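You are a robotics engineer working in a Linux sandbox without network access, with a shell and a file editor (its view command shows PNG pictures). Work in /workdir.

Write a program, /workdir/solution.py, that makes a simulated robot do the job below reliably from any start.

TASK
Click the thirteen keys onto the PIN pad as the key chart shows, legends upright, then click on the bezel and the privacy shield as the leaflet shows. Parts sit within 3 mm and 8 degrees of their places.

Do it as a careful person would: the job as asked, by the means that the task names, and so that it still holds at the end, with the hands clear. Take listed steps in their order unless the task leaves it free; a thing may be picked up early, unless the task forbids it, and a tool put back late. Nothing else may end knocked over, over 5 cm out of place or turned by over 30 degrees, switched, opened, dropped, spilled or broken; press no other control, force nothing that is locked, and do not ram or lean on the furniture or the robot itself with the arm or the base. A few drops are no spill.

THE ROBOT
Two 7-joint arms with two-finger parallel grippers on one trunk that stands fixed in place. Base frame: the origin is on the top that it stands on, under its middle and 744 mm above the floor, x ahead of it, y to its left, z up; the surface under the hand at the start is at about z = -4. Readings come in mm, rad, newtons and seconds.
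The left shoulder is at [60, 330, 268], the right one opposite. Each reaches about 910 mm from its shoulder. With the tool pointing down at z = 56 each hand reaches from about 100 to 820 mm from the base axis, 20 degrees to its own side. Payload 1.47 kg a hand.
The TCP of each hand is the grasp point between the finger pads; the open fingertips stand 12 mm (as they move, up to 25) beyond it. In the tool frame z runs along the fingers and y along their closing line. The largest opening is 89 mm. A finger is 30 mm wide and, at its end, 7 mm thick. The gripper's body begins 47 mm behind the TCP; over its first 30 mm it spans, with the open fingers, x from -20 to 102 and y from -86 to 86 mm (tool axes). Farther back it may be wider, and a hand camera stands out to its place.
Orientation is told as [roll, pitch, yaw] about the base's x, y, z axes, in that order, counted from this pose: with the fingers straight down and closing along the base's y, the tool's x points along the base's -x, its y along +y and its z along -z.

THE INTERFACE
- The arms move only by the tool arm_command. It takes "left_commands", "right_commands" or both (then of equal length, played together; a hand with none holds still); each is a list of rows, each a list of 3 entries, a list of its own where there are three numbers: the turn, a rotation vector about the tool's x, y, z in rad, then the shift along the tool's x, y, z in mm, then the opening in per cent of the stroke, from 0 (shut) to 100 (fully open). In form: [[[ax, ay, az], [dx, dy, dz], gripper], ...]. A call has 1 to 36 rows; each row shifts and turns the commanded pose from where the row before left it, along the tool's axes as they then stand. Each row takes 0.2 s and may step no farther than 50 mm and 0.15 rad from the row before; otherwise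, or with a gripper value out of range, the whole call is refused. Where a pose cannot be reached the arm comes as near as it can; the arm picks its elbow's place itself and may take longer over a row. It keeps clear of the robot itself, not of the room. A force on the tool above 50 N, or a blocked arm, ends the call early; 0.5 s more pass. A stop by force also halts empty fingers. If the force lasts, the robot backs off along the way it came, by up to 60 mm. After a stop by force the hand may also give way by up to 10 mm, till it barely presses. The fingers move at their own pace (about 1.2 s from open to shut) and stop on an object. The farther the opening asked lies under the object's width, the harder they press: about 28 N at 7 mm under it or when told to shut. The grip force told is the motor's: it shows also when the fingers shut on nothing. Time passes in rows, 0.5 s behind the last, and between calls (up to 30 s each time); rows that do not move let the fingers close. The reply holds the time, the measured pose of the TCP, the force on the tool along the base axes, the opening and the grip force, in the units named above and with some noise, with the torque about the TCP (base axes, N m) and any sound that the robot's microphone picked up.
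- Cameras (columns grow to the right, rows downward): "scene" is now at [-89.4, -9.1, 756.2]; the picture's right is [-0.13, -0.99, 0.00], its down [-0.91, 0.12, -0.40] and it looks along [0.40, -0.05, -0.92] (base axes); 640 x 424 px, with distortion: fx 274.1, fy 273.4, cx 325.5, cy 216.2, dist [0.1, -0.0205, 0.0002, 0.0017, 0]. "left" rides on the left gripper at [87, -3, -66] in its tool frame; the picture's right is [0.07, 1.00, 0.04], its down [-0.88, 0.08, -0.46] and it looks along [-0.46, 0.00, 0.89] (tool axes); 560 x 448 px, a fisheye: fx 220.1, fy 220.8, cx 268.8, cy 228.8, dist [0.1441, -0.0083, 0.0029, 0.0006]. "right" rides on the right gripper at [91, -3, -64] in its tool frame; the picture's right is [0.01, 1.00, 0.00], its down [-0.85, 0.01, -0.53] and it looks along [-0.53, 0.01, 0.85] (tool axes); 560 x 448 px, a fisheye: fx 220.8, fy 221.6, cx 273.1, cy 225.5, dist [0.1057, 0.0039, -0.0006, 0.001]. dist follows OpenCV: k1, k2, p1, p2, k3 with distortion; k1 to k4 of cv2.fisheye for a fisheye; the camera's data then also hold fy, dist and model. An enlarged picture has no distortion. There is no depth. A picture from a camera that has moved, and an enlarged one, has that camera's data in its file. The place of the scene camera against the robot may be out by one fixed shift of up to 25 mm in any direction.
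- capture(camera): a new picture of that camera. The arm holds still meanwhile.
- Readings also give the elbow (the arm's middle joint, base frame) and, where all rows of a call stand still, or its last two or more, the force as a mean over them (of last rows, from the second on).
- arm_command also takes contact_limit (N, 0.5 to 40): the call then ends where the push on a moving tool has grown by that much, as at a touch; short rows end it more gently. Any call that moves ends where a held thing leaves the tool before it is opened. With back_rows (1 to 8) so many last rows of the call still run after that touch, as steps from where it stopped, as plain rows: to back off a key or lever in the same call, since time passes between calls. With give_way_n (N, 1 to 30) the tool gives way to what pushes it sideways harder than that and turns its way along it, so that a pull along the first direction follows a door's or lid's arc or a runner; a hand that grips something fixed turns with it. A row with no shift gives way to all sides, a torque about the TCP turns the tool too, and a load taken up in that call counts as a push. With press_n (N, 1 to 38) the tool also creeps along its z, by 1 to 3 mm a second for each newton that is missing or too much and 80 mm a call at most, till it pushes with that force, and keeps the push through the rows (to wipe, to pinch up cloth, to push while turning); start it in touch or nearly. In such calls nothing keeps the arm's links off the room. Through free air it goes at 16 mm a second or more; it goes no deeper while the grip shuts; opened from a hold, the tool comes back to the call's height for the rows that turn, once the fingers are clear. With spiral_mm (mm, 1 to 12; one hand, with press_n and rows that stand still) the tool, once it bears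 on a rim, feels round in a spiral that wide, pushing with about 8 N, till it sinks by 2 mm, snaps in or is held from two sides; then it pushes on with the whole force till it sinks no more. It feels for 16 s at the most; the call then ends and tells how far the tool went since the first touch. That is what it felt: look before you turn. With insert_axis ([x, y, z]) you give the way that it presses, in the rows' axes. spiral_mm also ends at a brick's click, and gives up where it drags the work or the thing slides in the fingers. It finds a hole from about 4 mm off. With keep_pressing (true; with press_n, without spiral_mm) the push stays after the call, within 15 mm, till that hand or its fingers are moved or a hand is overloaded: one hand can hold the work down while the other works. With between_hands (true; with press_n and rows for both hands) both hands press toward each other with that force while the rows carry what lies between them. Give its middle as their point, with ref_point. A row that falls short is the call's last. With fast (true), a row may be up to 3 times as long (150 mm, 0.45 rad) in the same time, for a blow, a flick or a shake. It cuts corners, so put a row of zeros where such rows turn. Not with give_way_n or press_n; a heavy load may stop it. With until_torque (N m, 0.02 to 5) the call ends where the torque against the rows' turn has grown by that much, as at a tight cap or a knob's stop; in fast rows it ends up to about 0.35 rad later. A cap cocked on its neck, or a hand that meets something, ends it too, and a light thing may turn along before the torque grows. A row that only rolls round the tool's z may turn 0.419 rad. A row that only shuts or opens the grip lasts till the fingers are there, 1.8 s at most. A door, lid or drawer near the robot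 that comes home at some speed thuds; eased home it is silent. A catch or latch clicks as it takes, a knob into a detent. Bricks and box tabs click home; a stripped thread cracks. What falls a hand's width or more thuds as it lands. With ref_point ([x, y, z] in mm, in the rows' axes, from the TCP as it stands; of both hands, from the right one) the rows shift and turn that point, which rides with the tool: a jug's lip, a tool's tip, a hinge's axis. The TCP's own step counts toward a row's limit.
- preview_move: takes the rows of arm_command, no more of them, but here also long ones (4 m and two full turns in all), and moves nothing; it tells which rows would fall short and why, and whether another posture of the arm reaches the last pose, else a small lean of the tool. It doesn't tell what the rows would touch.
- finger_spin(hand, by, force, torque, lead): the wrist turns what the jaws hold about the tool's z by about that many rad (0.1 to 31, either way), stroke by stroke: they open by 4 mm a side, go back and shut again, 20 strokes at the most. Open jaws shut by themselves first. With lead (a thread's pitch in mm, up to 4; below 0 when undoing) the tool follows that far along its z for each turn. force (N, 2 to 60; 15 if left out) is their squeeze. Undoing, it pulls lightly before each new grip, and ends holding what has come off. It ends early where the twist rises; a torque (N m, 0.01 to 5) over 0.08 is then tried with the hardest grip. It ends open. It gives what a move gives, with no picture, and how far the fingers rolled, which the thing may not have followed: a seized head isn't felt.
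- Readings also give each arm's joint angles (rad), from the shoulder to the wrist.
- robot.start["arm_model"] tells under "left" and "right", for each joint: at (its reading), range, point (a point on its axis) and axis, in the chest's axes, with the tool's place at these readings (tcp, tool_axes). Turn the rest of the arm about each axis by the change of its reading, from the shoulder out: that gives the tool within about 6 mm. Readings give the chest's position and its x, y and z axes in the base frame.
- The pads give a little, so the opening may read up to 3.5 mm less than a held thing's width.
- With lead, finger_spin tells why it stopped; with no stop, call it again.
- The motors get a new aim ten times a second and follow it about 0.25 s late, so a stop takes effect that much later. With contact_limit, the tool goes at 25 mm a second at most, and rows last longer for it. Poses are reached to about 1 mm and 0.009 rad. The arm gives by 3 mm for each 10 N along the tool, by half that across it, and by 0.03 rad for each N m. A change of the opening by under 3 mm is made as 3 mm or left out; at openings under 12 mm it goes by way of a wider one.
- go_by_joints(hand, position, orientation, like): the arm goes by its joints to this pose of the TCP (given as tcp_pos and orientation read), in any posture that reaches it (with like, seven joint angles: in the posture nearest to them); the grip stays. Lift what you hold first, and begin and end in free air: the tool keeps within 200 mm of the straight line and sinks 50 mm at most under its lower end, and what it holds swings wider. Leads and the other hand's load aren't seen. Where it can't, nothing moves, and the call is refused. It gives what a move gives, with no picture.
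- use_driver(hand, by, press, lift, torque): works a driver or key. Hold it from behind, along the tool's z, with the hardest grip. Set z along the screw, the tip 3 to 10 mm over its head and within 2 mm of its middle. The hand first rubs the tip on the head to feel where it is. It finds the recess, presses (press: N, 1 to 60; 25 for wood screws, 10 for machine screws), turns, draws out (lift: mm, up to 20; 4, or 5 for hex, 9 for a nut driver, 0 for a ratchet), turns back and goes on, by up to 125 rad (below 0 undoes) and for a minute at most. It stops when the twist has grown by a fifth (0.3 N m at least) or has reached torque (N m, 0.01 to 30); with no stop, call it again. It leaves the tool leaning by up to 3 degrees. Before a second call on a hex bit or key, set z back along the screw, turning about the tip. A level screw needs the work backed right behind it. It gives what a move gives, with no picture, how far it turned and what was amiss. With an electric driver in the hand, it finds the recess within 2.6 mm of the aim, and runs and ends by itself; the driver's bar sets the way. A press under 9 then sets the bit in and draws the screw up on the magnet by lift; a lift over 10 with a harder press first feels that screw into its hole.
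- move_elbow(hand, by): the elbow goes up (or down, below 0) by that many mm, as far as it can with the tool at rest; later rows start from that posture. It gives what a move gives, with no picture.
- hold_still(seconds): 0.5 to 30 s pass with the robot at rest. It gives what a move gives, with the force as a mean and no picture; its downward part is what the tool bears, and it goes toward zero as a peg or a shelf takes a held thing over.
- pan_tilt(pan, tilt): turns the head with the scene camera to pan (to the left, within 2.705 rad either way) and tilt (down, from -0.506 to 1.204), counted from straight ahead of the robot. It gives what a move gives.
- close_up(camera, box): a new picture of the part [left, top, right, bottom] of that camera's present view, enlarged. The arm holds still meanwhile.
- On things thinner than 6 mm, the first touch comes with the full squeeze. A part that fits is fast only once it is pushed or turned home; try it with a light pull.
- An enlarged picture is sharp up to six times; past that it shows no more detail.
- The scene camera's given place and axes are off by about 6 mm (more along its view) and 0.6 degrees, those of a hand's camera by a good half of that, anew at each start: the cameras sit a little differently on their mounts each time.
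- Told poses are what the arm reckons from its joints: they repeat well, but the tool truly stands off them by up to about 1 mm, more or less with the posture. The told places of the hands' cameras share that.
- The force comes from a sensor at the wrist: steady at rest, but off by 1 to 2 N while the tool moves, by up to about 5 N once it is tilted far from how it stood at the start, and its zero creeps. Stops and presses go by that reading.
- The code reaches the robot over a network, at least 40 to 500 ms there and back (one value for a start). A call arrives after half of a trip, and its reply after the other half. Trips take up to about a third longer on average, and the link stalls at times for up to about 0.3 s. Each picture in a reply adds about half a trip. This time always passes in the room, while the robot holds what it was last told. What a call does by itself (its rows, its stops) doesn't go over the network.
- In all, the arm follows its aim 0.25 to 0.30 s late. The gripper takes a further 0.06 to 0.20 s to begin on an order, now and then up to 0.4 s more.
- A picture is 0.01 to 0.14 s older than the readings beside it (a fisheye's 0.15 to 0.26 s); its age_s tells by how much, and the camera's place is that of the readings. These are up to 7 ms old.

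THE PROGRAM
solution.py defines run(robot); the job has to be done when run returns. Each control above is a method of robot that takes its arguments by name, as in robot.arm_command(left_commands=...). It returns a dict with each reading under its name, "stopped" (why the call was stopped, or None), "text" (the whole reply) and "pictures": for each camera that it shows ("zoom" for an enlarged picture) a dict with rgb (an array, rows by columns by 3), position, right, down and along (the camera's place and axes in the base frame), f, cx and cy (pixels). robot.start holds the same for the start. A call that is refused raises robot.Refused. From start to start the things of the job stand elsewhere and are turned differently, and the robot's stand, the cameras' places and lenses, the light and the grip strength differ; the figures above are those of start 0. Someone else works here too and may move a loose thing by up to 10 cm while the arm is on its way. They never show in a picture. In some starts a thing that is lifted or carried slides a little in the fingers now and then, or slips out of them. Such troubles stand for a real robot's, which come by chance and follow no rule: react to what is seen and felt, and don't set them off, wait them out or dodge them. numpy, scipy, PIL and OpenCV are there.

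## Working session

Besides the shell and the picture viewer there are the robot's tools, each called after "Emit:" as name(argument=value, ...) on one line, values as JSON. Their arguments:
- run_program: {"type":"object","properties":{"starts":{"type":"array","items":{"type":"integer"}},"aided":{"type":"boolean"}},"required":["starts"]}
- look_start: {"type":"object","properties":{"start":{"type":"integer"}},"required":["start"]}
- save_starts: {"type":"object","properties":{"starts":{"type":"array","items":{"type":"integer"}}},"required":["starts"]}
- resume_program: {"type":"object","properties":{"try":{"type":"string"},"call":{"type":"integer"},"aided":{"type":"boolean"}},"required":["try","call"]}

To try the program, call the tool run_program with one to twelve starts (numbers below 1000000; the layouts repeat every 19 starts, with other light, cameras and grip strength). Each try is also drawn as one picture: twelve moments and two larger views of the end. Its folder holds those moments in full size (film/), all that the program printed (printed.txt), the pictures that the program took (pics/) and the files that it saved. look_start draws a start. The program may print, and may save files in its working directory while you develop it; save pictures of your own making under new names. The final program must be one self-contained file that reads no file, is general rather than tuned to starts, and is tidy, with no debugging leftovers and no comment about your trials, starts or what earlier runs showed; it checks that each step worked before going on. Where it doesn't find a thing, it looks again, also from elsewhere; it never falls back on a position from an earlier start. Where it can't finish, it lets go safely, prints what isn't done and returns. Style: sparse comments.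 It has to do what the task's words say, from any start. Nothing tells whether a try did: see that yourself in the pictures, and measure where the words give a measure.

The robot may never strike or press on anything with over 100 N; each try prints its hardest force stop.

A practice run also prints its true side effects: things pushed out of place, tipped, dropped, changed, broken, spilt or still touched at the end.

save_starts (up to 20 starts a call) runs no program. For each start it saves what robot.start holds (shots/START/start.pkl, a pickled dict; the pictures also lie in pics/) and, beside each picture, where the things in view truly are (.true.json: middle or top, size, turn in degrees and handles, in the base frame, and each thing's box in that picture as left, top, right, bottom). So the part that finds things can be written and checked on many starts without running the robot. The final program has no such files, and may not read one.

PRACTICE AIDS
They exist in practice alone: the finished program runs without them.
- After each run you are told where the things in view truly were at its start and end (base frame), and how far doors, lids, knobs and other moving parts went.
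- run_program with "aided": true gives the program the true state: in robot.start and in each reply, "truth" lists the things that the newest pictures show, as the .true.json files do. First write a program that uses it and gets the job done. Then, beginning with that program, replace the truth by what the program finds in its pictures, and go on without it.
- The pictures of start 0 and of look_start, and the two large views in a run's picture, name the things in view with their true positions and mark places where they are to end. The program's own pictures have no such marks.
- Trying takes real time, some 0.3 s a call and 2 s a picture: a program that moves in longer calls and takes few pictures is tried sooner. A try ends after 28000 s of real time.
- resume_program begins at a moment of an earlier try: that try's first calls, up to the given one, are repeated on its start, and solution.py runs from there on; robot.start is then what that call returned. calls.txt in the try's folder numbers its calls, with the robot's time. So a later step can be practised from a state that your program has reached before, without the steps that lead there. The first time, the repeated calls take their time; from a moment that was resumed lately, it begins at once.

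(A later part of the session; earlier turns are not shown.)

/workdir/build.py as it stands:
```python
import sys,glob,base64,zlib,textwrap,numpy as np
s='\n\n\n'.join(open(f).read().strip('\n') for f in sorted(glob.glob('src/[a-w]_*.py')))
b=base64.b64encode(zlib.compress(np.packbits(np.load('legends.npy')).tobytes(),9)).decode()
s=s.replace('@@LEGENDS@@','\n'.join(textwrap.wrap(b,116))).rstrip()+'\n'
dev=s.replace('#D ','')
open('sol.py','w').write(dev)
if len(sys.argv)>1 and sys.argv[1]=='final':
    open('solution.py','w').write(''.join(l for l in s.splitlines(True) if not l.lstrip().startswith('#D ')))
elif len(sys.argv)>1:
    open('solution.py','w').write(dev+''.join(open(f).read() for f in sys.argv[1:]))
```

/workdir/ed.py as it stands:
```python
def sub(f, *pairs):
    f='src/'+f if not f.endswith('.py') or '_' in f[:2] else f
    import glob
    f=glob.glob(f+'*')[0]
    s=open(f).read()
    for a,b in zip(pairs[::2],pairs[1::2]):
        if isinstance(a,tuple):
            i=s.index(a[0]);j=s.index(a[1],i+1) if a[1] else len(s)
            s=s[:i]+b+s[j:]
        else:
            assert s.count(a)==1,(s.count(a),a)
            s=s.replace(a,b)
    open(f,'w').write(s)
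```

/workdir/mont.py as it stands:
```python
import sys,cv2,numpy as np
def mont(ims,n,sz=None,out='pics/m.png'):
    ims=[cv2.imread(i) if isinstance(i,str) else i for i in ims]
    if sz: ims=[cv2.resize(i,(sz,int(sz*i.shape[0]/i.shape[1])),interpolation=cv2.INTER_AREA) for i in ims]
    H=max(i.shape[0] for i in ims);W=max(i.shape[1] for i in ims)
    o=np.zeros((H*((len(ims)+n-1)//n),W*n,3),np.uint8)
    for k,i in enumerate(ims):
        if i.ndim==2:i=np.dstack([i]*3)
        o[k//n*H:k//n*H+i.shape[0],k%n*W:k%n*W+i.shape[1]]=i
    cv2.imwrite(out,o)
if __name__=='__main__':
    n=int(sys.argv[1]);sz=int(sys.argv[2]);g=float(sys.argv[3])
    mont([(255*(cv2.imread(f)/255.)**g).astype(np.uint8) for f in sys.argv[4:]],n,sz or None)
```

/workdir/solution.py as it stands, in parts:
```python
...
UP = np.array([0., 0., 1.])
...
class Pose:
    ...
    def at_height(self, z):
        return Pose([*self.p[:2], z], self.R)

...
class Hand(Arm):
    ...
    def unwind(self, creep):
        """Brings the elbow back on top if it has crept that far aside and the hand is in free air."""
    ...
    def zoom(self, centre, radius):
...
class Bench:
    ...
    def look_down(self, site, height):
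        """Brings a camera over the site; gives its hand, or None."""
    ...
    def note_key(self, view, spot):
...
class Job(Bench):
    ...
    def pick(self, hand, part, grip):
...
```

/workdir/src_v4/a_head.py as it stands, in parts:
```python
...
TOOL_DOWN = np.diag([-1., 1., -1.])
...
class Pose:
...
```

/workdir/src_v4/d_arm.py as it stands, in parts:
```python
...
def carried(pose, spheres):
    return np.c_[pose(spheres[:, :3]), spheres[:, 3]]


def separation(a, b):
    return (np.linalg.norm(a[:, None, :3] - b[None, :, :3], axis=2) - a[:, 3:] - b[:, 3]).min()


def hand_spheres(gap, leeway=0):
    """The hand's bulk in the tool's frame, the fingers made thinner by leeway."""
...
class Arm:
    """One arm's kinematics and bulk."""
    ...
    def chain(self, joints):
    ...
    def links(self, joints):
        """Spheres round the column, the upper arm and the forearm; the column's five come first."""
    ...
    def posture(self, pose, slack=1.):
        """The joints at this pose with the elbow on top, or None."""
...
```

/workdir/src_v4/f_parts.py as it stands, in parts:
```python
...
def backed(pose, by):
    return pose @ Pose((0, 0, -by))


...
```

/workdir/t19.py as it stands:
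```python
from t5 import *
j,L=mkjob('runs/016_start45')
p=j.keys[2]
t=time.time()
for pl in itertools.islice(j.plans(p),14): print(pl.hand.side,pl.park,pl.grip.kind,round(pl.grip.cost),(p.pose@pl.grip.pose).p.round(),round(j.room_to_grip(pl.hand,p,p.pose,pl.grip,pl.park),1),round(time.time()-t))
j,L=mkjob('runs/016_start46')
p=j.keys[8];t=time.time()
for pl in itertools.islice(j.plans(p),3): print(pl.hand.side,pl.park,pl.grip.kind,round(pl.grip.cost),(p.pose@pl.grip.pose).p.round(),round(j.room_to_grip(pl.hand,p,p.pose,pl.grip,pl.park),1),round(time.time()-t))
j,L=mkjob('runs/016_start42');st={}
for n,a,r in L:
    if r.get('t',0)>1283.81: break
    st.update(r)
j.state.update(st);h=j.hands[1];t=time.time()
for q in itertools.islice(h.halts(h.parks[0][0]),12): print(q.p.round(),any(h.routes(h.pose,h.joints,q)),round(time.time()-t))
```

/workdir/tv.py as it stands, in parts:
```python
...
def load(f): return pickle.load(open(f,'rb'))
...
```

```bash
cd /workdir && python3 - <<'E'
from tv import *
for d in sorted(glob.glob('runs/01[2-7]*')):
    st={};L=load(d+'/log.pkl');last=-9;A={s:Arm(L[0][2],s) for s in('left','right')};ev=[]
    for k,(n,a,r) in enumerate(L):
        if n=='arm_command' and 't' in r:
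            s=list(a)[0].split('_')[0];q=np.array(r[s+'_joint angles'])
            if q[3]>2.93:
                if k-last>6: ev.append((0,))
                last=k;h=A[s];l=h.links(q)
                ev[-1]=max(ev[-1],(q[3],k,s,r[s+'_tcp_pos'],q.round(2).tolist(),round(separation(carried(h.chain(q)[2],hand_spheres(r[s+'_finger_gap'])),l[:11]))))
    for e in ev: print(d[5:],*e[1:])
E
```

```text
012_start1 349 left [296.6, 274.9, 26.5] [0.25, -0.28, -0.03, 3.05, -0.04, 0.37, 0.11] 113
012_start1 407 left [247.7, 400.7, 27.9] [-0.13, -0.36, -0.38, 3.05, -0.07, 0.6, 0.55] 79
012_start4 228 right [116.5, -92.8, 28.2] [1.39, -0.29, -0.07, 3.05, -0.05, 0.38, -0.05] 150
012_start4 306 right [223.8, -143.3, 28.5] [1.24, -0.29, -0.5, 3.02, -0.36, 0.4, -0.34] 155
012_start4 335 left [106.6, 93.7, 28.1] [0.78, -0.36, 0.8, 3.02, 0.62, 0.46, 0.95] 64
012_start5 276 right [245.8, -396.0, 30.1] [-0.4, -0.24, -0.12, 2.95, 0.24, 0.74, 0.39] 124
012_start6 122 left [52.4, 176.2, 28.6] [0.48, -0.37, 1.01, 2.94, 0.62, 1.01, -0.06] 3
012_start6 221 right [303.5, -275.1, 26.5] [0.18, -0.25, 0.06, 3.03, 0.05, 0.37, -0.62] 156
012_start6 279 left [284.5, 441.8, 27.0] [-0.04, -0.28, -0.55, 3.01, -0.37, 0.39, -0.37] 124
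012_start6 358 left [297.1, 276.3, 27.2] [0.5, -0.29, -0.37, 3.04, -0.28, 0.39, 0.81] 113
012_start8 294 right [293.4, -403.3, 28.7] [-0.26, -0.28, -0.06, 3.04, -0.03, 0.38, 0.12] 152
013_start1 171 right [103.0, -229.2, 25.8] [0.74, -0.28, 0.89, 3.0, 0.04, 0.95, -0.35] 33
013_start1 416 left [296.5, 275.4, 26.8] [0.19, -0.28, 0.05, 3.05, 0.05, 0.37, 0.05] 112
013_start1 485 left [247.7, 400.0, 24.7] [-0.35, -0.32, -0.09, 3.04, 0.13, 0.59, 0.42] 82
013_start19 265 left [172.3, 271.2, 31.8] [0.13, -0.31, 0.37, 3.0, 0.17, 0.94, -0.08] 31
013_start19 323 left [188.3, 121.3, 32.0] [0.9, -0.3, 0.16, 3.04, 0.12, 0.4, -0.2] 112
013_start19 487 left [287.9, 179.1, 31.9] [0.46, -0.2, 0.14, 2.94, 0.08, 0.39, 0.51] 155
013_start19 521 right [312.7, -329.4, 32.5] [-0.06, -0.28, 0.08, 3.02, 0.05, 0.4, -0.08] 158
013_start2 238 left [271.3, 165.3, 26.4] [0.43, -0.19, 0.28, 2.96, 0.14, 0.37, -0.81] 141
013_start2 305 right [216.8, -108.5, 26.1] [0.85, -0.17, 0.12, 2.95, 0.05, 0.36, -0.34] 179
013_start2 371 left [280.7, 208.2, 27.1] [0.6, -0.25, -0.12, 3.01, -0.09, 0.37, 0.32] 127
013_start3 328 left [207.4, 137.2, 25.3] [0.52, -0.3, 0.53, 3.04, 0.4, 0.39, -0.5] 89
013_start3 385 right [214.0, -139.8, 21.2] [0.44, -0.27, 0.59, 3.03, 0.43, 0.36, -0.29] 125
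013_start4 223 right [115.9, -92.4, 28.0] [1.23, -0.28, 0.14, 3.04, 0.11, 0.38, -0.17] 151
013_start4 329 right [223.5, -143.7, 28.2] [0.9, -0.27, -0.07, 3.03, -0.05, 0.37, -0.56] 154
013_start4 558 left [163.1, 224.7, 31.6] [0.75, -0.23, 0.19, 2.95, -0.07, 0.91, -0.14] 66
013_start5 344 right [246.4, -390.8, 28.0] [-0.1, -0.24, -0.05, 2.96, -0.33, 0.74, -0.36] 122
013_start6 129 left [52.2, 177.3, 26.8] [0.98, -0.24, 0.44, 2.96, 0.4, 0.9, 0.11] 41
013_start6 263 right [303.0, -275.0, 26.5] [0.42, -0.26, -0.26, 3.02, -0.18, 0.37, -0.48] 156
013_start6 283 right [312.0, -263.6, 26.3] [0.48, -0.22, -0.26, 2.98, -0.15, 0.38, -0.55] 169
013_start6 354 left [285.5, 442.5, 27.1] [-0.2, -0.26, -0.33, 3.01, -0.22, 0.38, -0.46] 127
013_start6 449 left [296.3, 276.1, 27.4] [0.52, -0.3, -0.39, 3.04, -0.28, 0.4, 0.81] 112
013_start7 164 right [313.8, -299.0, 24.9] [0.36, -0.23, -0.3, 3.0, -0.17, 0.36, 0.89] 163
013_start7 332 left [123.4, 210.9, 25.3] [0.93, -0.29, 0.42, 3.01, -0.04, 0.87, -0.28] 43
013_start7 517 right [184.7, -95.0, 37.5] [0.98, -0.25, 0.13, 2.97, 0.08, 0.42, 0.12] 172
013_start7 681 left [262.4, 162.9, 29.8] [0.76, -0.22, -0.09, 2.98, -0.05, 0.38, -0.21] 139
013_start7 715 right [287.2, -387.2, 39.1] [-0.04, -0.31, -0.13, 2.98, -0.38, 0.59, -0.77] 114
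013_start8 372 right [293.2, -403.5, 28.4] [-0.26, -0.28, -0.06, 3.04, -0.03, 0.38, 0.13] 151
013_start8 593 left [240.2, 138.6, 28.0] [1.01, -0.22, -0.24, 2.98, -0.15, 0.38, -0.69] 142
014_start20 242 right [129.0, -229.7, 50.1] [0.23, -0.28, 0.45, 2.94, 0.33, 1.12, 0.05] 42
014_start20 264 right [101.9, -226.1, 31.0] [1.28, -0.21, 0.28, 2.98, -0.16, 0.99, -0.19] 35
014_start20 323 right [184.5, -111.0, 40.2] [0.54, -0.23, 0.13, 2.99, 1.21, 0.74, -2.56] 131
014_start20 344 right [175.2, -96.6, 27.3] [1.33, -0.22, -0.27, 2.99, -0.17, 0.37, -0.88] 159
014_start20 380 right [184.5, -112.2, 40.1] [1.1, -0.26, -0.45, 3.02, 1.1, 0.61, -2.49] 129
014_start20 400 right [176.3, -99.6, 31.7] [0.92, -0.25, 0.22, 2.99, 0.14, 0.4, 0.43] 162
014_start20 639 left [255.0, 153.3, 51.0] [0.71, -0.32, 0.03, 2.97, 0.02, 0.5, 0.57] 127
014_start20 666 left [297.0, 274.8, 31.4] [0.44, -0.31, -0.29, 3.04, -0.22, 0.41, 0.2] 110
014_start20 739 left [248.3, 400.4, 29.7] [-0.36, -0.34, -0.09, 3.04, 0.12, 0.62, 0.41] 79
014_start20 764 left [214.6, 144.0, 31.3] [0.84, -0.31, 0.05, 3.05, 0.04, 0.4, -0.03] 107
014_start20 1023 left [253.2, 155.9, 26.9] [0.72, -0.22, 0.01, 2.99, 0.01, 0.36, 0.57] 138
014_start20 1110 right [239.3, -127.1, 31.1] [0.47, -0.22, 0.44, 2.95, 0.23, 0.4, -0.72] 158
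014_start21 498 left [271.5, 165.0, 24.7] [0.69, -0.18, -0.03, 2.96, -0.01, 0.35, -0.72] 152
014_start21 569 right [216.3, -106.8, 24.9] [0.63, -0.17, 0.38, 2.94, 0.18, 0.36, -0.4] 163
014_start21 642 left [274.8, 210.3, 25.5] [0.62, -0.26, -0.14, 3.04, -0.09, 0.37, 0.22] 118
014_start22 353 left [175.2, 101.4, 21.9] [0.44, -0.26, 0.83, 2.98, 0.53, 0.39, -0.05] 86
014_start22 946 left [213.9, 102.8, 21.5] [0.38, -0.17, 0.68, 2.93, 0.32, 0.35, -0.13] 121
014_start23 292 right [115.9, -92.1, 24.1] [0.92, -0.29, 0.56, 3.03, 0.42, 0.38, -0.36] 127
014_start23 565 right [222.6, -143.4, 38.6] [0.57, -0.34, 0.37, 3.02, 0.29, 0.46, -0.78] 143
014_start23 1208 right [161.5, -124.6, 36.5] [0.19, -0.28, 0.53, 2.99, 1.11, 0.85, 0.5] 119
014_start23 1265 left [161.5, 224.6, 28.2] [0.66, -0.23, 0.29, 2.96, -0.04, 0.89, -0.17] 66
014_start24 1802 right [183.6, -111.5, 41.7] [1.65, -0.58, -1.24, 3.09, 0.32, 0.34, -1.96] 130
014_start24 1985 right [246.3, -396.3, 30.9] [-0.36, -0.25, -0.15, 2.95, 0.22, 0.74, 0.39] 124
014_start24 2277 right [176.0, -97.6, 31.6] [0.88, -0.25, 0.29, 2.99, 0.18, 0.4, 0.41] 159
014_start25 247 right [302.1, -275.4, 22.9] [0.18, -0.24, 0.05, 3.03, 0.04, 0.35, -0.62] 155
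014_start25 754 left [284.4, 441.5, 22.8] [-0.07, -0.25, -0.5, 3.02, -0.35, 0.35, -0.37] 126
014_start25 1679 left [295.8, 275.4, 36.0] [0.25, -0.34, -0.04, 3.05, -0.03, 0.42, 0.65] 104
014_start25 2315 left [188.3, 195.4, 34.1] [-0.13, -0.22, 0.51, 2.95, 0.73, 0.95, 0.3] 40
015_start38 293 left [268.8, 215.0, 36.9] [0.63, -0.27, 0.31, 3.04, -1.12, 0.64, 2.52] 74
015_start38 313 left [278.8, 221.2, 28.4] [0.89, -0.31, -0.56, 3.03, -0.44, 0.41, -0.23] 114
015_start38 575 left [174.1, 271.3, 28.7] [0.38, -0.28, 0.07, 3.0, 0.05, 0.91, -0.0] 44
015_start38 631 left [188.6, 121.0, 27.9] [1.12, -0.28, -0.13, 3.04, -0.11, 0.38, -0.06] 115
015_start38 1077 left [288.5, 178.6, 28.1] [0.47, -0.18, 0.13, 2.94, 0.06, 0.37, 0.53] 158
015_start38 1112 right [313.0, -329.1, 28.8] [-0.05, -0.25, 0.06, 3.01, 0.04, 0.39, -0.08] 160
015_start39 145 right [107.3, -70.7, 25.8] [0.97, -0.22, 0.51, 2.98, 0.29, 0.37, 1.19] 145
015_start39 287 right [103.0, -228.9, 25.5] [1.32, -0.19, 0.24, 3.0, -0.19, 0.96, -0.18] 33
015_start39 324 right [113.8, -68.9, 34.6] [1.52, -0.23, -0.18, 2.96, -0.1, 0.42, -0.03] 174
015_start39 387 left [215.6, 141.8, 50.7] [0.48, -0.45, 0.52, 3.03, 0.44, 0.55, -0.29] 72
015_start39 774 left [297.8, 275.1, 25.5] [0.06, -0.27, 0.22, 3.04, 0.15, 0.37, -0.03] 114
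015_start39 892 right [239.3, -126.9, 26.2] [0.48, -0.19, 0.43, 2.95, 0.22, 0.37, -0.7] 159
015_start39 1633 left [248.4, 400.9, 24.0] [0.08, -0.36, -0.64, 3.03, -0.23, 0.6, 0.62] 86
015_start40 522 left [272.2, 163.8, 25.7] [0.43, -0.18, 0.28, 2.96, 0.14, 0.36, -0.83] 143
015_start40 739 right [217.0, -107.3, 26.0] [0.82, -0.17, 0.16, 2.94, 0.07, 0.37, -0.34] 180
015_start40 913 right [239.2, -126.6, 26.1] [0.48, -0.18, 0.43, 2.95, 0.21, 0.37, -0.7] 158
015_start40 950 left [281.8, 207.6, 26.0] [0.17, -0.25, 0.43, 3.0, 0.28, 0.38, 0.07] 111
015_start40 1135 right [239.7, -126.7, 25.6] [0.48, -0.18, 0.43, 2.95, 0.21, 0.36, -0.69] 158
015_start41 383 right [184.1, -128.1, 41.4] [0.83, -0.38, 0.67, 3.08, -0.91, 0.53, 2.37] 70
015_start41 402 right [198.7, -127.9, 32.3] [1.03, -0.31, -0.09, 3.04, -0.07, 0.4, -0.47] 151
015_start41 582 right [183.0, -112.6, 42.0] [1.62, -0.57, -1.21, 3.1, 0.35, 0.35, -1.99] 128
015_start41 603 right [176.1, -101.5, 32.2] [0.93, -0.26, 0.21, 3.0, 0.14, 0.4, 0.46] 162
015_start41 750 left [206.2, 136.5, 32.0] [0.52, -0.34, 0.54, 3.04, 0.43, 0.44, -0.51] 83
015_start41 1092 left [288.4, 191.0, 24.1] [0.45, -0.18, 0.11, 2.97, 0.06, 0.34, -1.13] 116
016_start42 335 right [114.7, -93.6, 37.6] [1.21, -0.34, 0.18, 3.04, 0.14, 0.44, -0.16] 149
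016_start42 435 right [221.7, -144.3, 23.5] [0.9, -0.25, -0.05, 3.04, -0.03, 0.35, -0.57] 153
016_start42 544 right [137.3, -199.2, 23.1] [0.95, -0.34, 0.02, 3.06, 0.1, 0.77, 0.11] 77
016_start42 970 left [161.9, 223.4, 28.8] [0.8, -0.22, 0.15, 2.96, -0.09, 0.9, -0.13] 67
016_start43 706 right [245.2, -395.1, 26.2] [-0.25, -0.24, -0.28, 2.96, 0.19, 0.71, 0.41] 124
016_start43 744 right [315.8, -416.1, 34.0] [-0.55, -0.22, 0.26, 2.96, 0.14, 0.4, 0.28] 169
016_start44 142 left [52.7, 175.9, 25.5] [0.77, -0.26, 0.66, 2.96, 0.48, 0.92, 0.07] 25
016_start44 334 right [302.2, -275.8, 23.8] [0.18, -0.24, 0.05, 3.03, 0.03, 0.35, -0.62] 154
016_start44 476 left [285.1, 441.0, 23.7] [0.18, -0.29, -0.8, 2.99, -0.56, 0.41, -0.22] 128
016_start44 589 left [296.9, 276.2, 24.7] [0.2, -0.26, 0.04, 3.05, 0.03, 0.36, 0.62] 114
016_start45 425 right [314.1, -298.9, 22.9] [-0.17, -0.22, 0.36, 3.0, 0.22, 0.36, 0.62] 151
016_start45 462 left [145.8, 274.7, 29.0] [0.34, -0.24, 0.56, 3.0, -0.01, 0.99, -0.22] 20
016_start45 604 right [278.8, -312.8, 161.0] [0.31, -0.93, -0.24, 2.93, -0.21, 1.13, -1.86] 96
016_start45 938 left [121.6, 210.5, 22.8] [0.75, -0.3, 0.65, 3.02, 0.05, 0.85, -0.35] 25
016_start45 1141 right [186.2, -95.2, 23.1] [1.11, -0.17, -0.04, 2.97, -0.02, 0.35, 0.2] 174
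016_start46 135 left [220.6, 365.9, 28.7] [-0.15, -0.31, -0.02, 3.01, -0.08, 0.79, -0.08] 62
016_start46 305 left [208.2, 99.0, 27.9] [0.67, -0.18, 0.38, 2.94, 0.18, 0.37, -0.05] 139
016_start46 344 left [217.1, 453.3, 28.0] [-0.34, -0.33, -0.4, 3.02, -0.23, 0.65, 0.14] 85
016_start46 660 right [299.1, -303.4, 28.2] [0.07, -0.3, 0.06, 3.06, 0.06, 0.38, 0.5] 147
016_start46 696 left [163.9, 296.5, 29.3] [0.06, -0.17, 0.24, 2.95, 0.06, 1.0, -0.03] 34
016_start46 1102 right [225.7, -117.6, 28.3] [0.28, -0.24, 0.74, 2.94, 0.41, 0.41, 0.13] 135
017_start58 174 right [102.8, -230.8, 36.5] [0.79, -0.35, 0.86, 3.0, 0.09, 1.01, -0.39] 32
017_start58 409 left [297.8, 275.2, 22.6] [0.05, -0.26, 0.23, 3.04, 0.16, 0.35, -0.03] 116
017_start58 478 left [248.5, 401.2, 22.5] [-0.34, -0.3, -0.11, 3.04, 0.13, 0.58, 0.4] 86
017_start58 504 left [214.2, 145.9, 22.7] [0.86, -0.27, 0.02, 3.06, 0.03, 0.35, -0.04] 112
017_start58 524 left [236.0, 127.2, 22.5] [0.66, -0.17, 0.23, 2.96, 0.12, 0.35, 0.52] 148
017_start59 321 left [271.6, 164.1, 31.0] [0.44, -0.21, 0.27, 2.96, 0.15, 0.39, -0.82] 140
017_start59 390 right [216.7, -108.1, 32.0] [0.83, -0.2, 0.14, 2.95, 0.07, 0.39, -0.32] 179
017_start59 458 left [281.0, 207.9, 30.4] [0.54, -0.26, -0.04, 3.01, -0.03, 0.39, 0.26] 125
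017_start62 345 right [251.6, -405.6, 24.1] [-0.35, -0.32, -0.12, 3.05, 0.13, 0.55, 0.52] 124
017_start63 141 left [51.3, 174.1, 28.7] [0.96, -0.24, 0.46, 2.95, 0.4, 0.92, 0.11] 41
017_start63 266 right [303.1, -274.8, 26.9] [0.19, -0.26, 0.05, 3.03, 0.03, 0.37, -0.63] 156
017_start63 340 left [284.0, 439.9, 28.0] [-0.21, -0.27, -0.32, 3.02, -0.22, 0.39, -0.45] 123
017_start63 441 left [296.9, 275.5, 28.0] [0.22, -0.29, 0.01, 3.05, 0.01, 0.38, 0.64] 112
017_start64 167 right [313.7, -299.4, 25.8] [0.51, -0.25, -0.48, 3.0, -0.3, 0.38, 0.97] 162
017_start64 204 left [152.4, 273.0, 45.3] [0.27, -0.34, 0.44, 2.98, 0.09, 1.07, -0.18] 15
017_start64 374 left [147.8, 277.4, 26.4] [0.46, -0.18, 0.22, 2.97, -0.03, 0.99, -0.08] 24
017_start64 550 left [123.0, 211.7, 26.7] [1.1, -0.29, 0.24, 3.02, -0.12, 0.87, -0.24] 44
017_start64 745 right [184.4, -96.3, 39.7] [1.13, -0.26, -0.05, 2.97, -0.04, 0.43, 0.21] 171
017_start64 843 left [262.5, 162.7, 19.6] [0.6, -0.17, 0.11, 2.99, 0.06, 0.32, -0.3] 146
017_start64 878 right [286.3, -388.5, 42.9] [-0.04, -0.33, -0.13, 2.99, -0.39, 0.61, -0.77] 113
017_start65 160 left [222.9, 365.6, 31.2] [-0.15, -0.32, -0.02, 3.0, -0.08, 0.8, -0.09] 63
017_start65 252 left [208.4, 98.8, 30.8] [1.14, -0.19, -0.17, 2.94, -0.08, 0.38, 0.12] 156
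017_start65 284 left [217.6, 453.8, 29.5] [0.08, -0.46, -0.92, 2.99, -0.58, 0.74, 0.38] 88
017_start65 417 right [299.4, -302.6, 30.8] [-0.09, -0.32, 0.28, 3.05, 0.22, 0.4, 0.4] 142
017_start65 453 left [160.5, 296.5, 31.0] [0.07, -0.24, 0.25, 2.99, 0.09, 0.99, -0.04] 31
017_start65 681 right [225.7, -117.9, 30.0] [0.9, -0.2, 0.01, 2.96, 0.01, 0.38, 0.41] 175
```

```bash
cd /workdir && python3 - <<'E'
from tv import *
for d,k,s,extra in(('016_start45',462,'left',0),('017_start64',204,'left',0),('017_start64',204,'left',23),('017_start64',374,'left',0),('017_start65',453,'left',0),('016_start46',696,'left',0),('017_start58',174,'right',0),('015_start39',287,'right',0),('013_start19',265,'left',0),('012_start6',122,'left',0),('016_start44',142,'left',0)):
    L=load(f'runs/{d}/log.pkl');r=L[k][2];h=Arm(L[0][2],s);q=np.array(r[s+'_joint angles'])
    P=Pose(r[s+'_tcp_pos'],Rotation.from_euler('xyz',r[s+'_orientation']).as_matrix()@TOOL_DOWN);e=h.chain(q)[2].p-P.p;P=backed(P,-extra)
    sp=carried(P,hand_spheres(25));q2=h.posture(P,0)
    print(d,k,extra,'column',round(separation(sp,h.links(q)[:5])),'upper',round(separation(sp,h.links(q)[5:11])),'ideal',round(separation(sp,h.links(q2)[:11])),'fk err',e.round(),q[2])
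E
```

```text
016_start45 462 0 column 22 upper 20 ideal 22 fk err [ 1. -0. -0.] 0.56
017_start64 204 0 column 33 upper 15 ideal 25 fk err [ 0. -0.  0.] 0.443
017_start64 204 23 column 19 upper 13 ideal 19 fk err [ 0. -0.  0.] 0.443
017_start64 374 0 column 25 upper 44 ideal 25 fk err [-0.  0.  0.] 0.222
017_start65 453 0 column 31 upper 35 ideal 31 fk err [ 0.  0. -0.] 0.248
016_start46 696 0 column 34 upper 51 ideal 34 fk err [ 0.  0. -0.] 0.244
017_start58 174 0 column 27 upper 89 ideal 27 fk err [0. 0. 0.] 0.855
015_start39 287 0 column 29 upper 132 ideal 29 fk err [-0. -0.  0.] 0.236
013_start19 265 0 column 53 upper 31 ideal 40 fk err [-0.  0.  0.] 0.367
012_start6 122 0 column 74 upper 3 ideal 67 fk err [-0.  0. -0.] 1.011
016_start44 142 0 column 75 upper 25 ideal 69 fk err [ 0. -0.  0.] 0.661
```

```bash
cd /workdir && python3 - <<'E'
from ed import sub
sub('e_',"separation(hand, links[:11]) - 8)","separation(hand, links[:11]) - 21)")
sub('h_','''    def pick(self, hand, part, grip):
''','''    def pick(self, hand, part, grip):
        hand.unwind(.2)
''')
sub('g_','''    def search_mat(self''','''    def search_spot(self, key, site):
        spot = Pose(site).at_height(self.room.table).p
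        hand = self.look_down(spot, 220)
        if hand:
            self.note_key(hand.zoom(spot + 5 * UP, 60), spot)

    def search_mat(self''',
'''            near = [(self.search_mat, part.lost_at)]
''','''            if part.is_key and part.lost_at[2] < self.room.table + 4:
                yield self.search_spot, part.lost_at
            near = [(self.search_mat, part.lost_at)]
''')
E
python3 build.py final && python3 t19.py | head -8; python3 t5.py 19 1 5 6 8; wc solution.py; awk 'length>130' solution.py | cut -c1-200
```

```text
left 0 (6, 8, -0.65, 6) 24 [149. 277.  23.] 1.2 5
left 0 (4, 8, -0.65, 6) 24 [151. 286.  23.] 1.2 5
right 1 (4, 6, -0.35, 6) 10 [144. 286.  22.] 7.3 9
right 1 (6, 5, -0.2, 6) 14 [140. 285.  21.] 8.2 9
right 1 (6, 6, -0.18, -11) 17 [152. 274.  19.] 22.4 9
right 1 (4, 6, -0.35, 6) 18 [144. 285.  22.] 12.6 9
right 1 (6, 6, -0.18, -11) 9 [149. 271.  19.] 19.8 9
right 1 (6, 6, -0.35, 6) 18 [143. 282.  22.] 15.4 9
19 1:r 2:r 3:l 4:r 5:rP 6:l 7:l 8:l 9:r 0:l CANCEL:l CLEAR:r ENTER:l bezel:rc3 shield:l 5
1 1:r 2:rc16[ 106. -238.]w12->[210. -90.] 3:r 4:l 5:r 6:l 7:r 8:l 9:r 0:lc7[248. 402.]w12->[250. -50.] CANCEL:lc3 CLEAR:r ENTER:r bezel:r shield:r 14
5 1:rP 2:lP 3:r 4:l 5:l 6:r 7:rc9[ 244. -392.]w12->[290.  30.] 8:l 9:l 0:r CANCEL:r CLEAR:l ENTER:r bezel:l shield:r 10
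6 1:rP 2:l 3:l 4:r 5:rP 6:l 7:r 8:l 9:l 0:r CANCEL:rc3 CLEAR:rc3 ENTER:r bezel:l shield:r 5
8 1:rP 2:l 3:l 4:rc3P 5:l 6:l 7:rc3 8:rP 9:NONE[442. -13.] 0:r CANCEL:l CLEAR:l ENTER:l bezel:r shield:r 12
 1695  9543 82716 solution.py
SEARCH_PATTERN = ((0, 0, 0), (1.1, 0, 0), (-1.1, 0, 0), (0, 1, 0), (0, -1, 0), (0, 0, .02), (0, 0, -.02), (2.3, 0, 0), (-2.3, 0, 0))
        hand.hold = Hold(part, grip, Pose(hand.pose.inverse()(part.pose.p) * (1, 0, 1) + grip.pose.inverse().p * (0, 1, 0), grip.pose.R.T))
```

```bash
cd /workdir && ls && wc -l src/* && awk 'length>120 {print FILENAME": "FNR": "$0}' src/*.py | grep -v '#D ' | head -20
```

```text
build.py
cal0r.npy
e1.py
ed.py
fitpad.py
geo.py
kin.py
legends.npy
lib0.py
mkleg.py
mont.py
orth.py
pf2.py
pfit.py
pics
rec.py
runs
shots
show.py
sol.py
solution.py
src
src_v2
src_v3
src_v4
st.py
start0
t10.py
t11.py
t12.py
t13.py
t14.py
t15.py
t16.py
t17.py
t18.py
t19.py
t2.py
t20.py
t21.py
t22.py
t3.py
t4.py
t5.py
t6.py
t7.py
t8.py
t9.py
tri1.py
tv.py
x1.py
x_drop.py
  208 src/a_head.py
  233 src/b_vision.py
  134 src/c_room.py
  123 src/d_arm.py
  247 src/e_hand.py
  154 src/f_parts.py
  308 src/g_job.py
  298 src/h_job.py
 1705 total
src/a_head.py: 177:     edges = outline(0, 0, KEY_HEIGHT - .3, 8.1, 5.6, 1.5) + outline(0, 0, .3, 10, 7, 1.5) + outline(0, 0, 0, 4.2, 2.9, .5)
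src/b_vision.py: 86:         np.add.at(template, self.cells(pose(points), self.margin), np.stack([np.cos(angle), np.sin(angle)], 1) / len(points))
src/b_vision.py: 120:     cells = [np.ravel_multi_index(edges.cells(places, len(edges.places) // 2), edges.places.shape[:2]) for edges in maps]
src/b_vision.py: 125:         scores = np.mean([(.2 * each + .8 * cv2.dilate(each, None)).take(cell) for each, cell in zip(agreements, cells)], 0)
src/b_vision.py: 212:     return {name: (-1. if cutting is None else np.corrcoef(without_shading(cutting).flat, LEGENDS[name].flat)[0, 1], pose)
src/c_room.py: 112:         self.clutter_distance = self.depth((labels == 0) | (np.bincount(labels.ravel())[labels] < (120 / self.STEP) ** 2))
src/d_arm.py: 121:                 for r, bearing, z, twist, *lean in np.linspace(start, end, int(max(length / stride, angle / .14)) + 2)[1:]]
src/e_hand.py: 54:         return min((self.job.room.distance(moving[:, :3]) - moving[:, 3]).min(), self.job.distance_to_parts(hand, ignore),
src/e_hand.py: 103:         poses = self.fan(np.arange(-.2, 1.3, .25), (290, 400), (150, 260, 420), (self.twist(self.pose), self.twist(target)))
src/e_hand.py: 107:                 if self.room_at([pose], FULL_OPENING, other) > 20 and any(self.routes(pose, self.posture(pose), target)))
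src/e_hand.py: 215:             pose = max(self.fan(bearings, (340, 420), [height]), key=lambda pose: min(self.room_at([pose], FULL_OPENING), 25))
src/e_hand.py: 239:         view = View({**self.lens, 'position': camera.p, **dict(zip(('right', 'down', 'along'), camera.R.T))}, self.mount)
src/f_parts.py: 21:     """Grips from both sides that reach down to the bite: slid along the fingers' width, or leaning near their corner."""
src/f_parts.py: 36: SEARCH_PATTERN = ((0, 0, 0), (1.1, 0, 0), (-1.1, 0, 0), (0, 1, 0), (0, -1, 0), (0, 0, .02), (0, 0, -.02), (2.3, 0, 0), (-2.3, 0, 0))
src/f_parts.py: 48:                                                              ((36.5, 4, 7.5), QUARTER, 3, 8), ((-36.5, 4, 7.5), QUARTER, 3, 8))
src/f_parts.py: 52:                                                               ((39.8, 6, 18), QUARTER, 3, 8), ((-39.8, 6, 18), QUARTER, 3, 8))
src/f_parts.py: 120:         leaning = max((fit_shape(view, self.shape, pose, 4, 5, .1) for pose in (guess, level[1])), key=lambda fit: fit[0])
src/f_parts.py: 138:     shield = Part('shield', STANDING_SHIELD, (0, 6.67, 6), clear=22, entry=15, engaged=7, crown=(0, 0, 36), press_gap=71)
src/g_job.py: 77:             fits = [search_shape(view, PAD, site + PAD_HEIGHT * UP, 55, np.radians(range(0, 360, 5)))[0] for view in views]
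src/g_job.py: 101:                 share, pose = max((share, pose), locate_shape(view, PAD, pose.p, 6, tilt_doubt=.02), key=lambda fit: fit[0])
```

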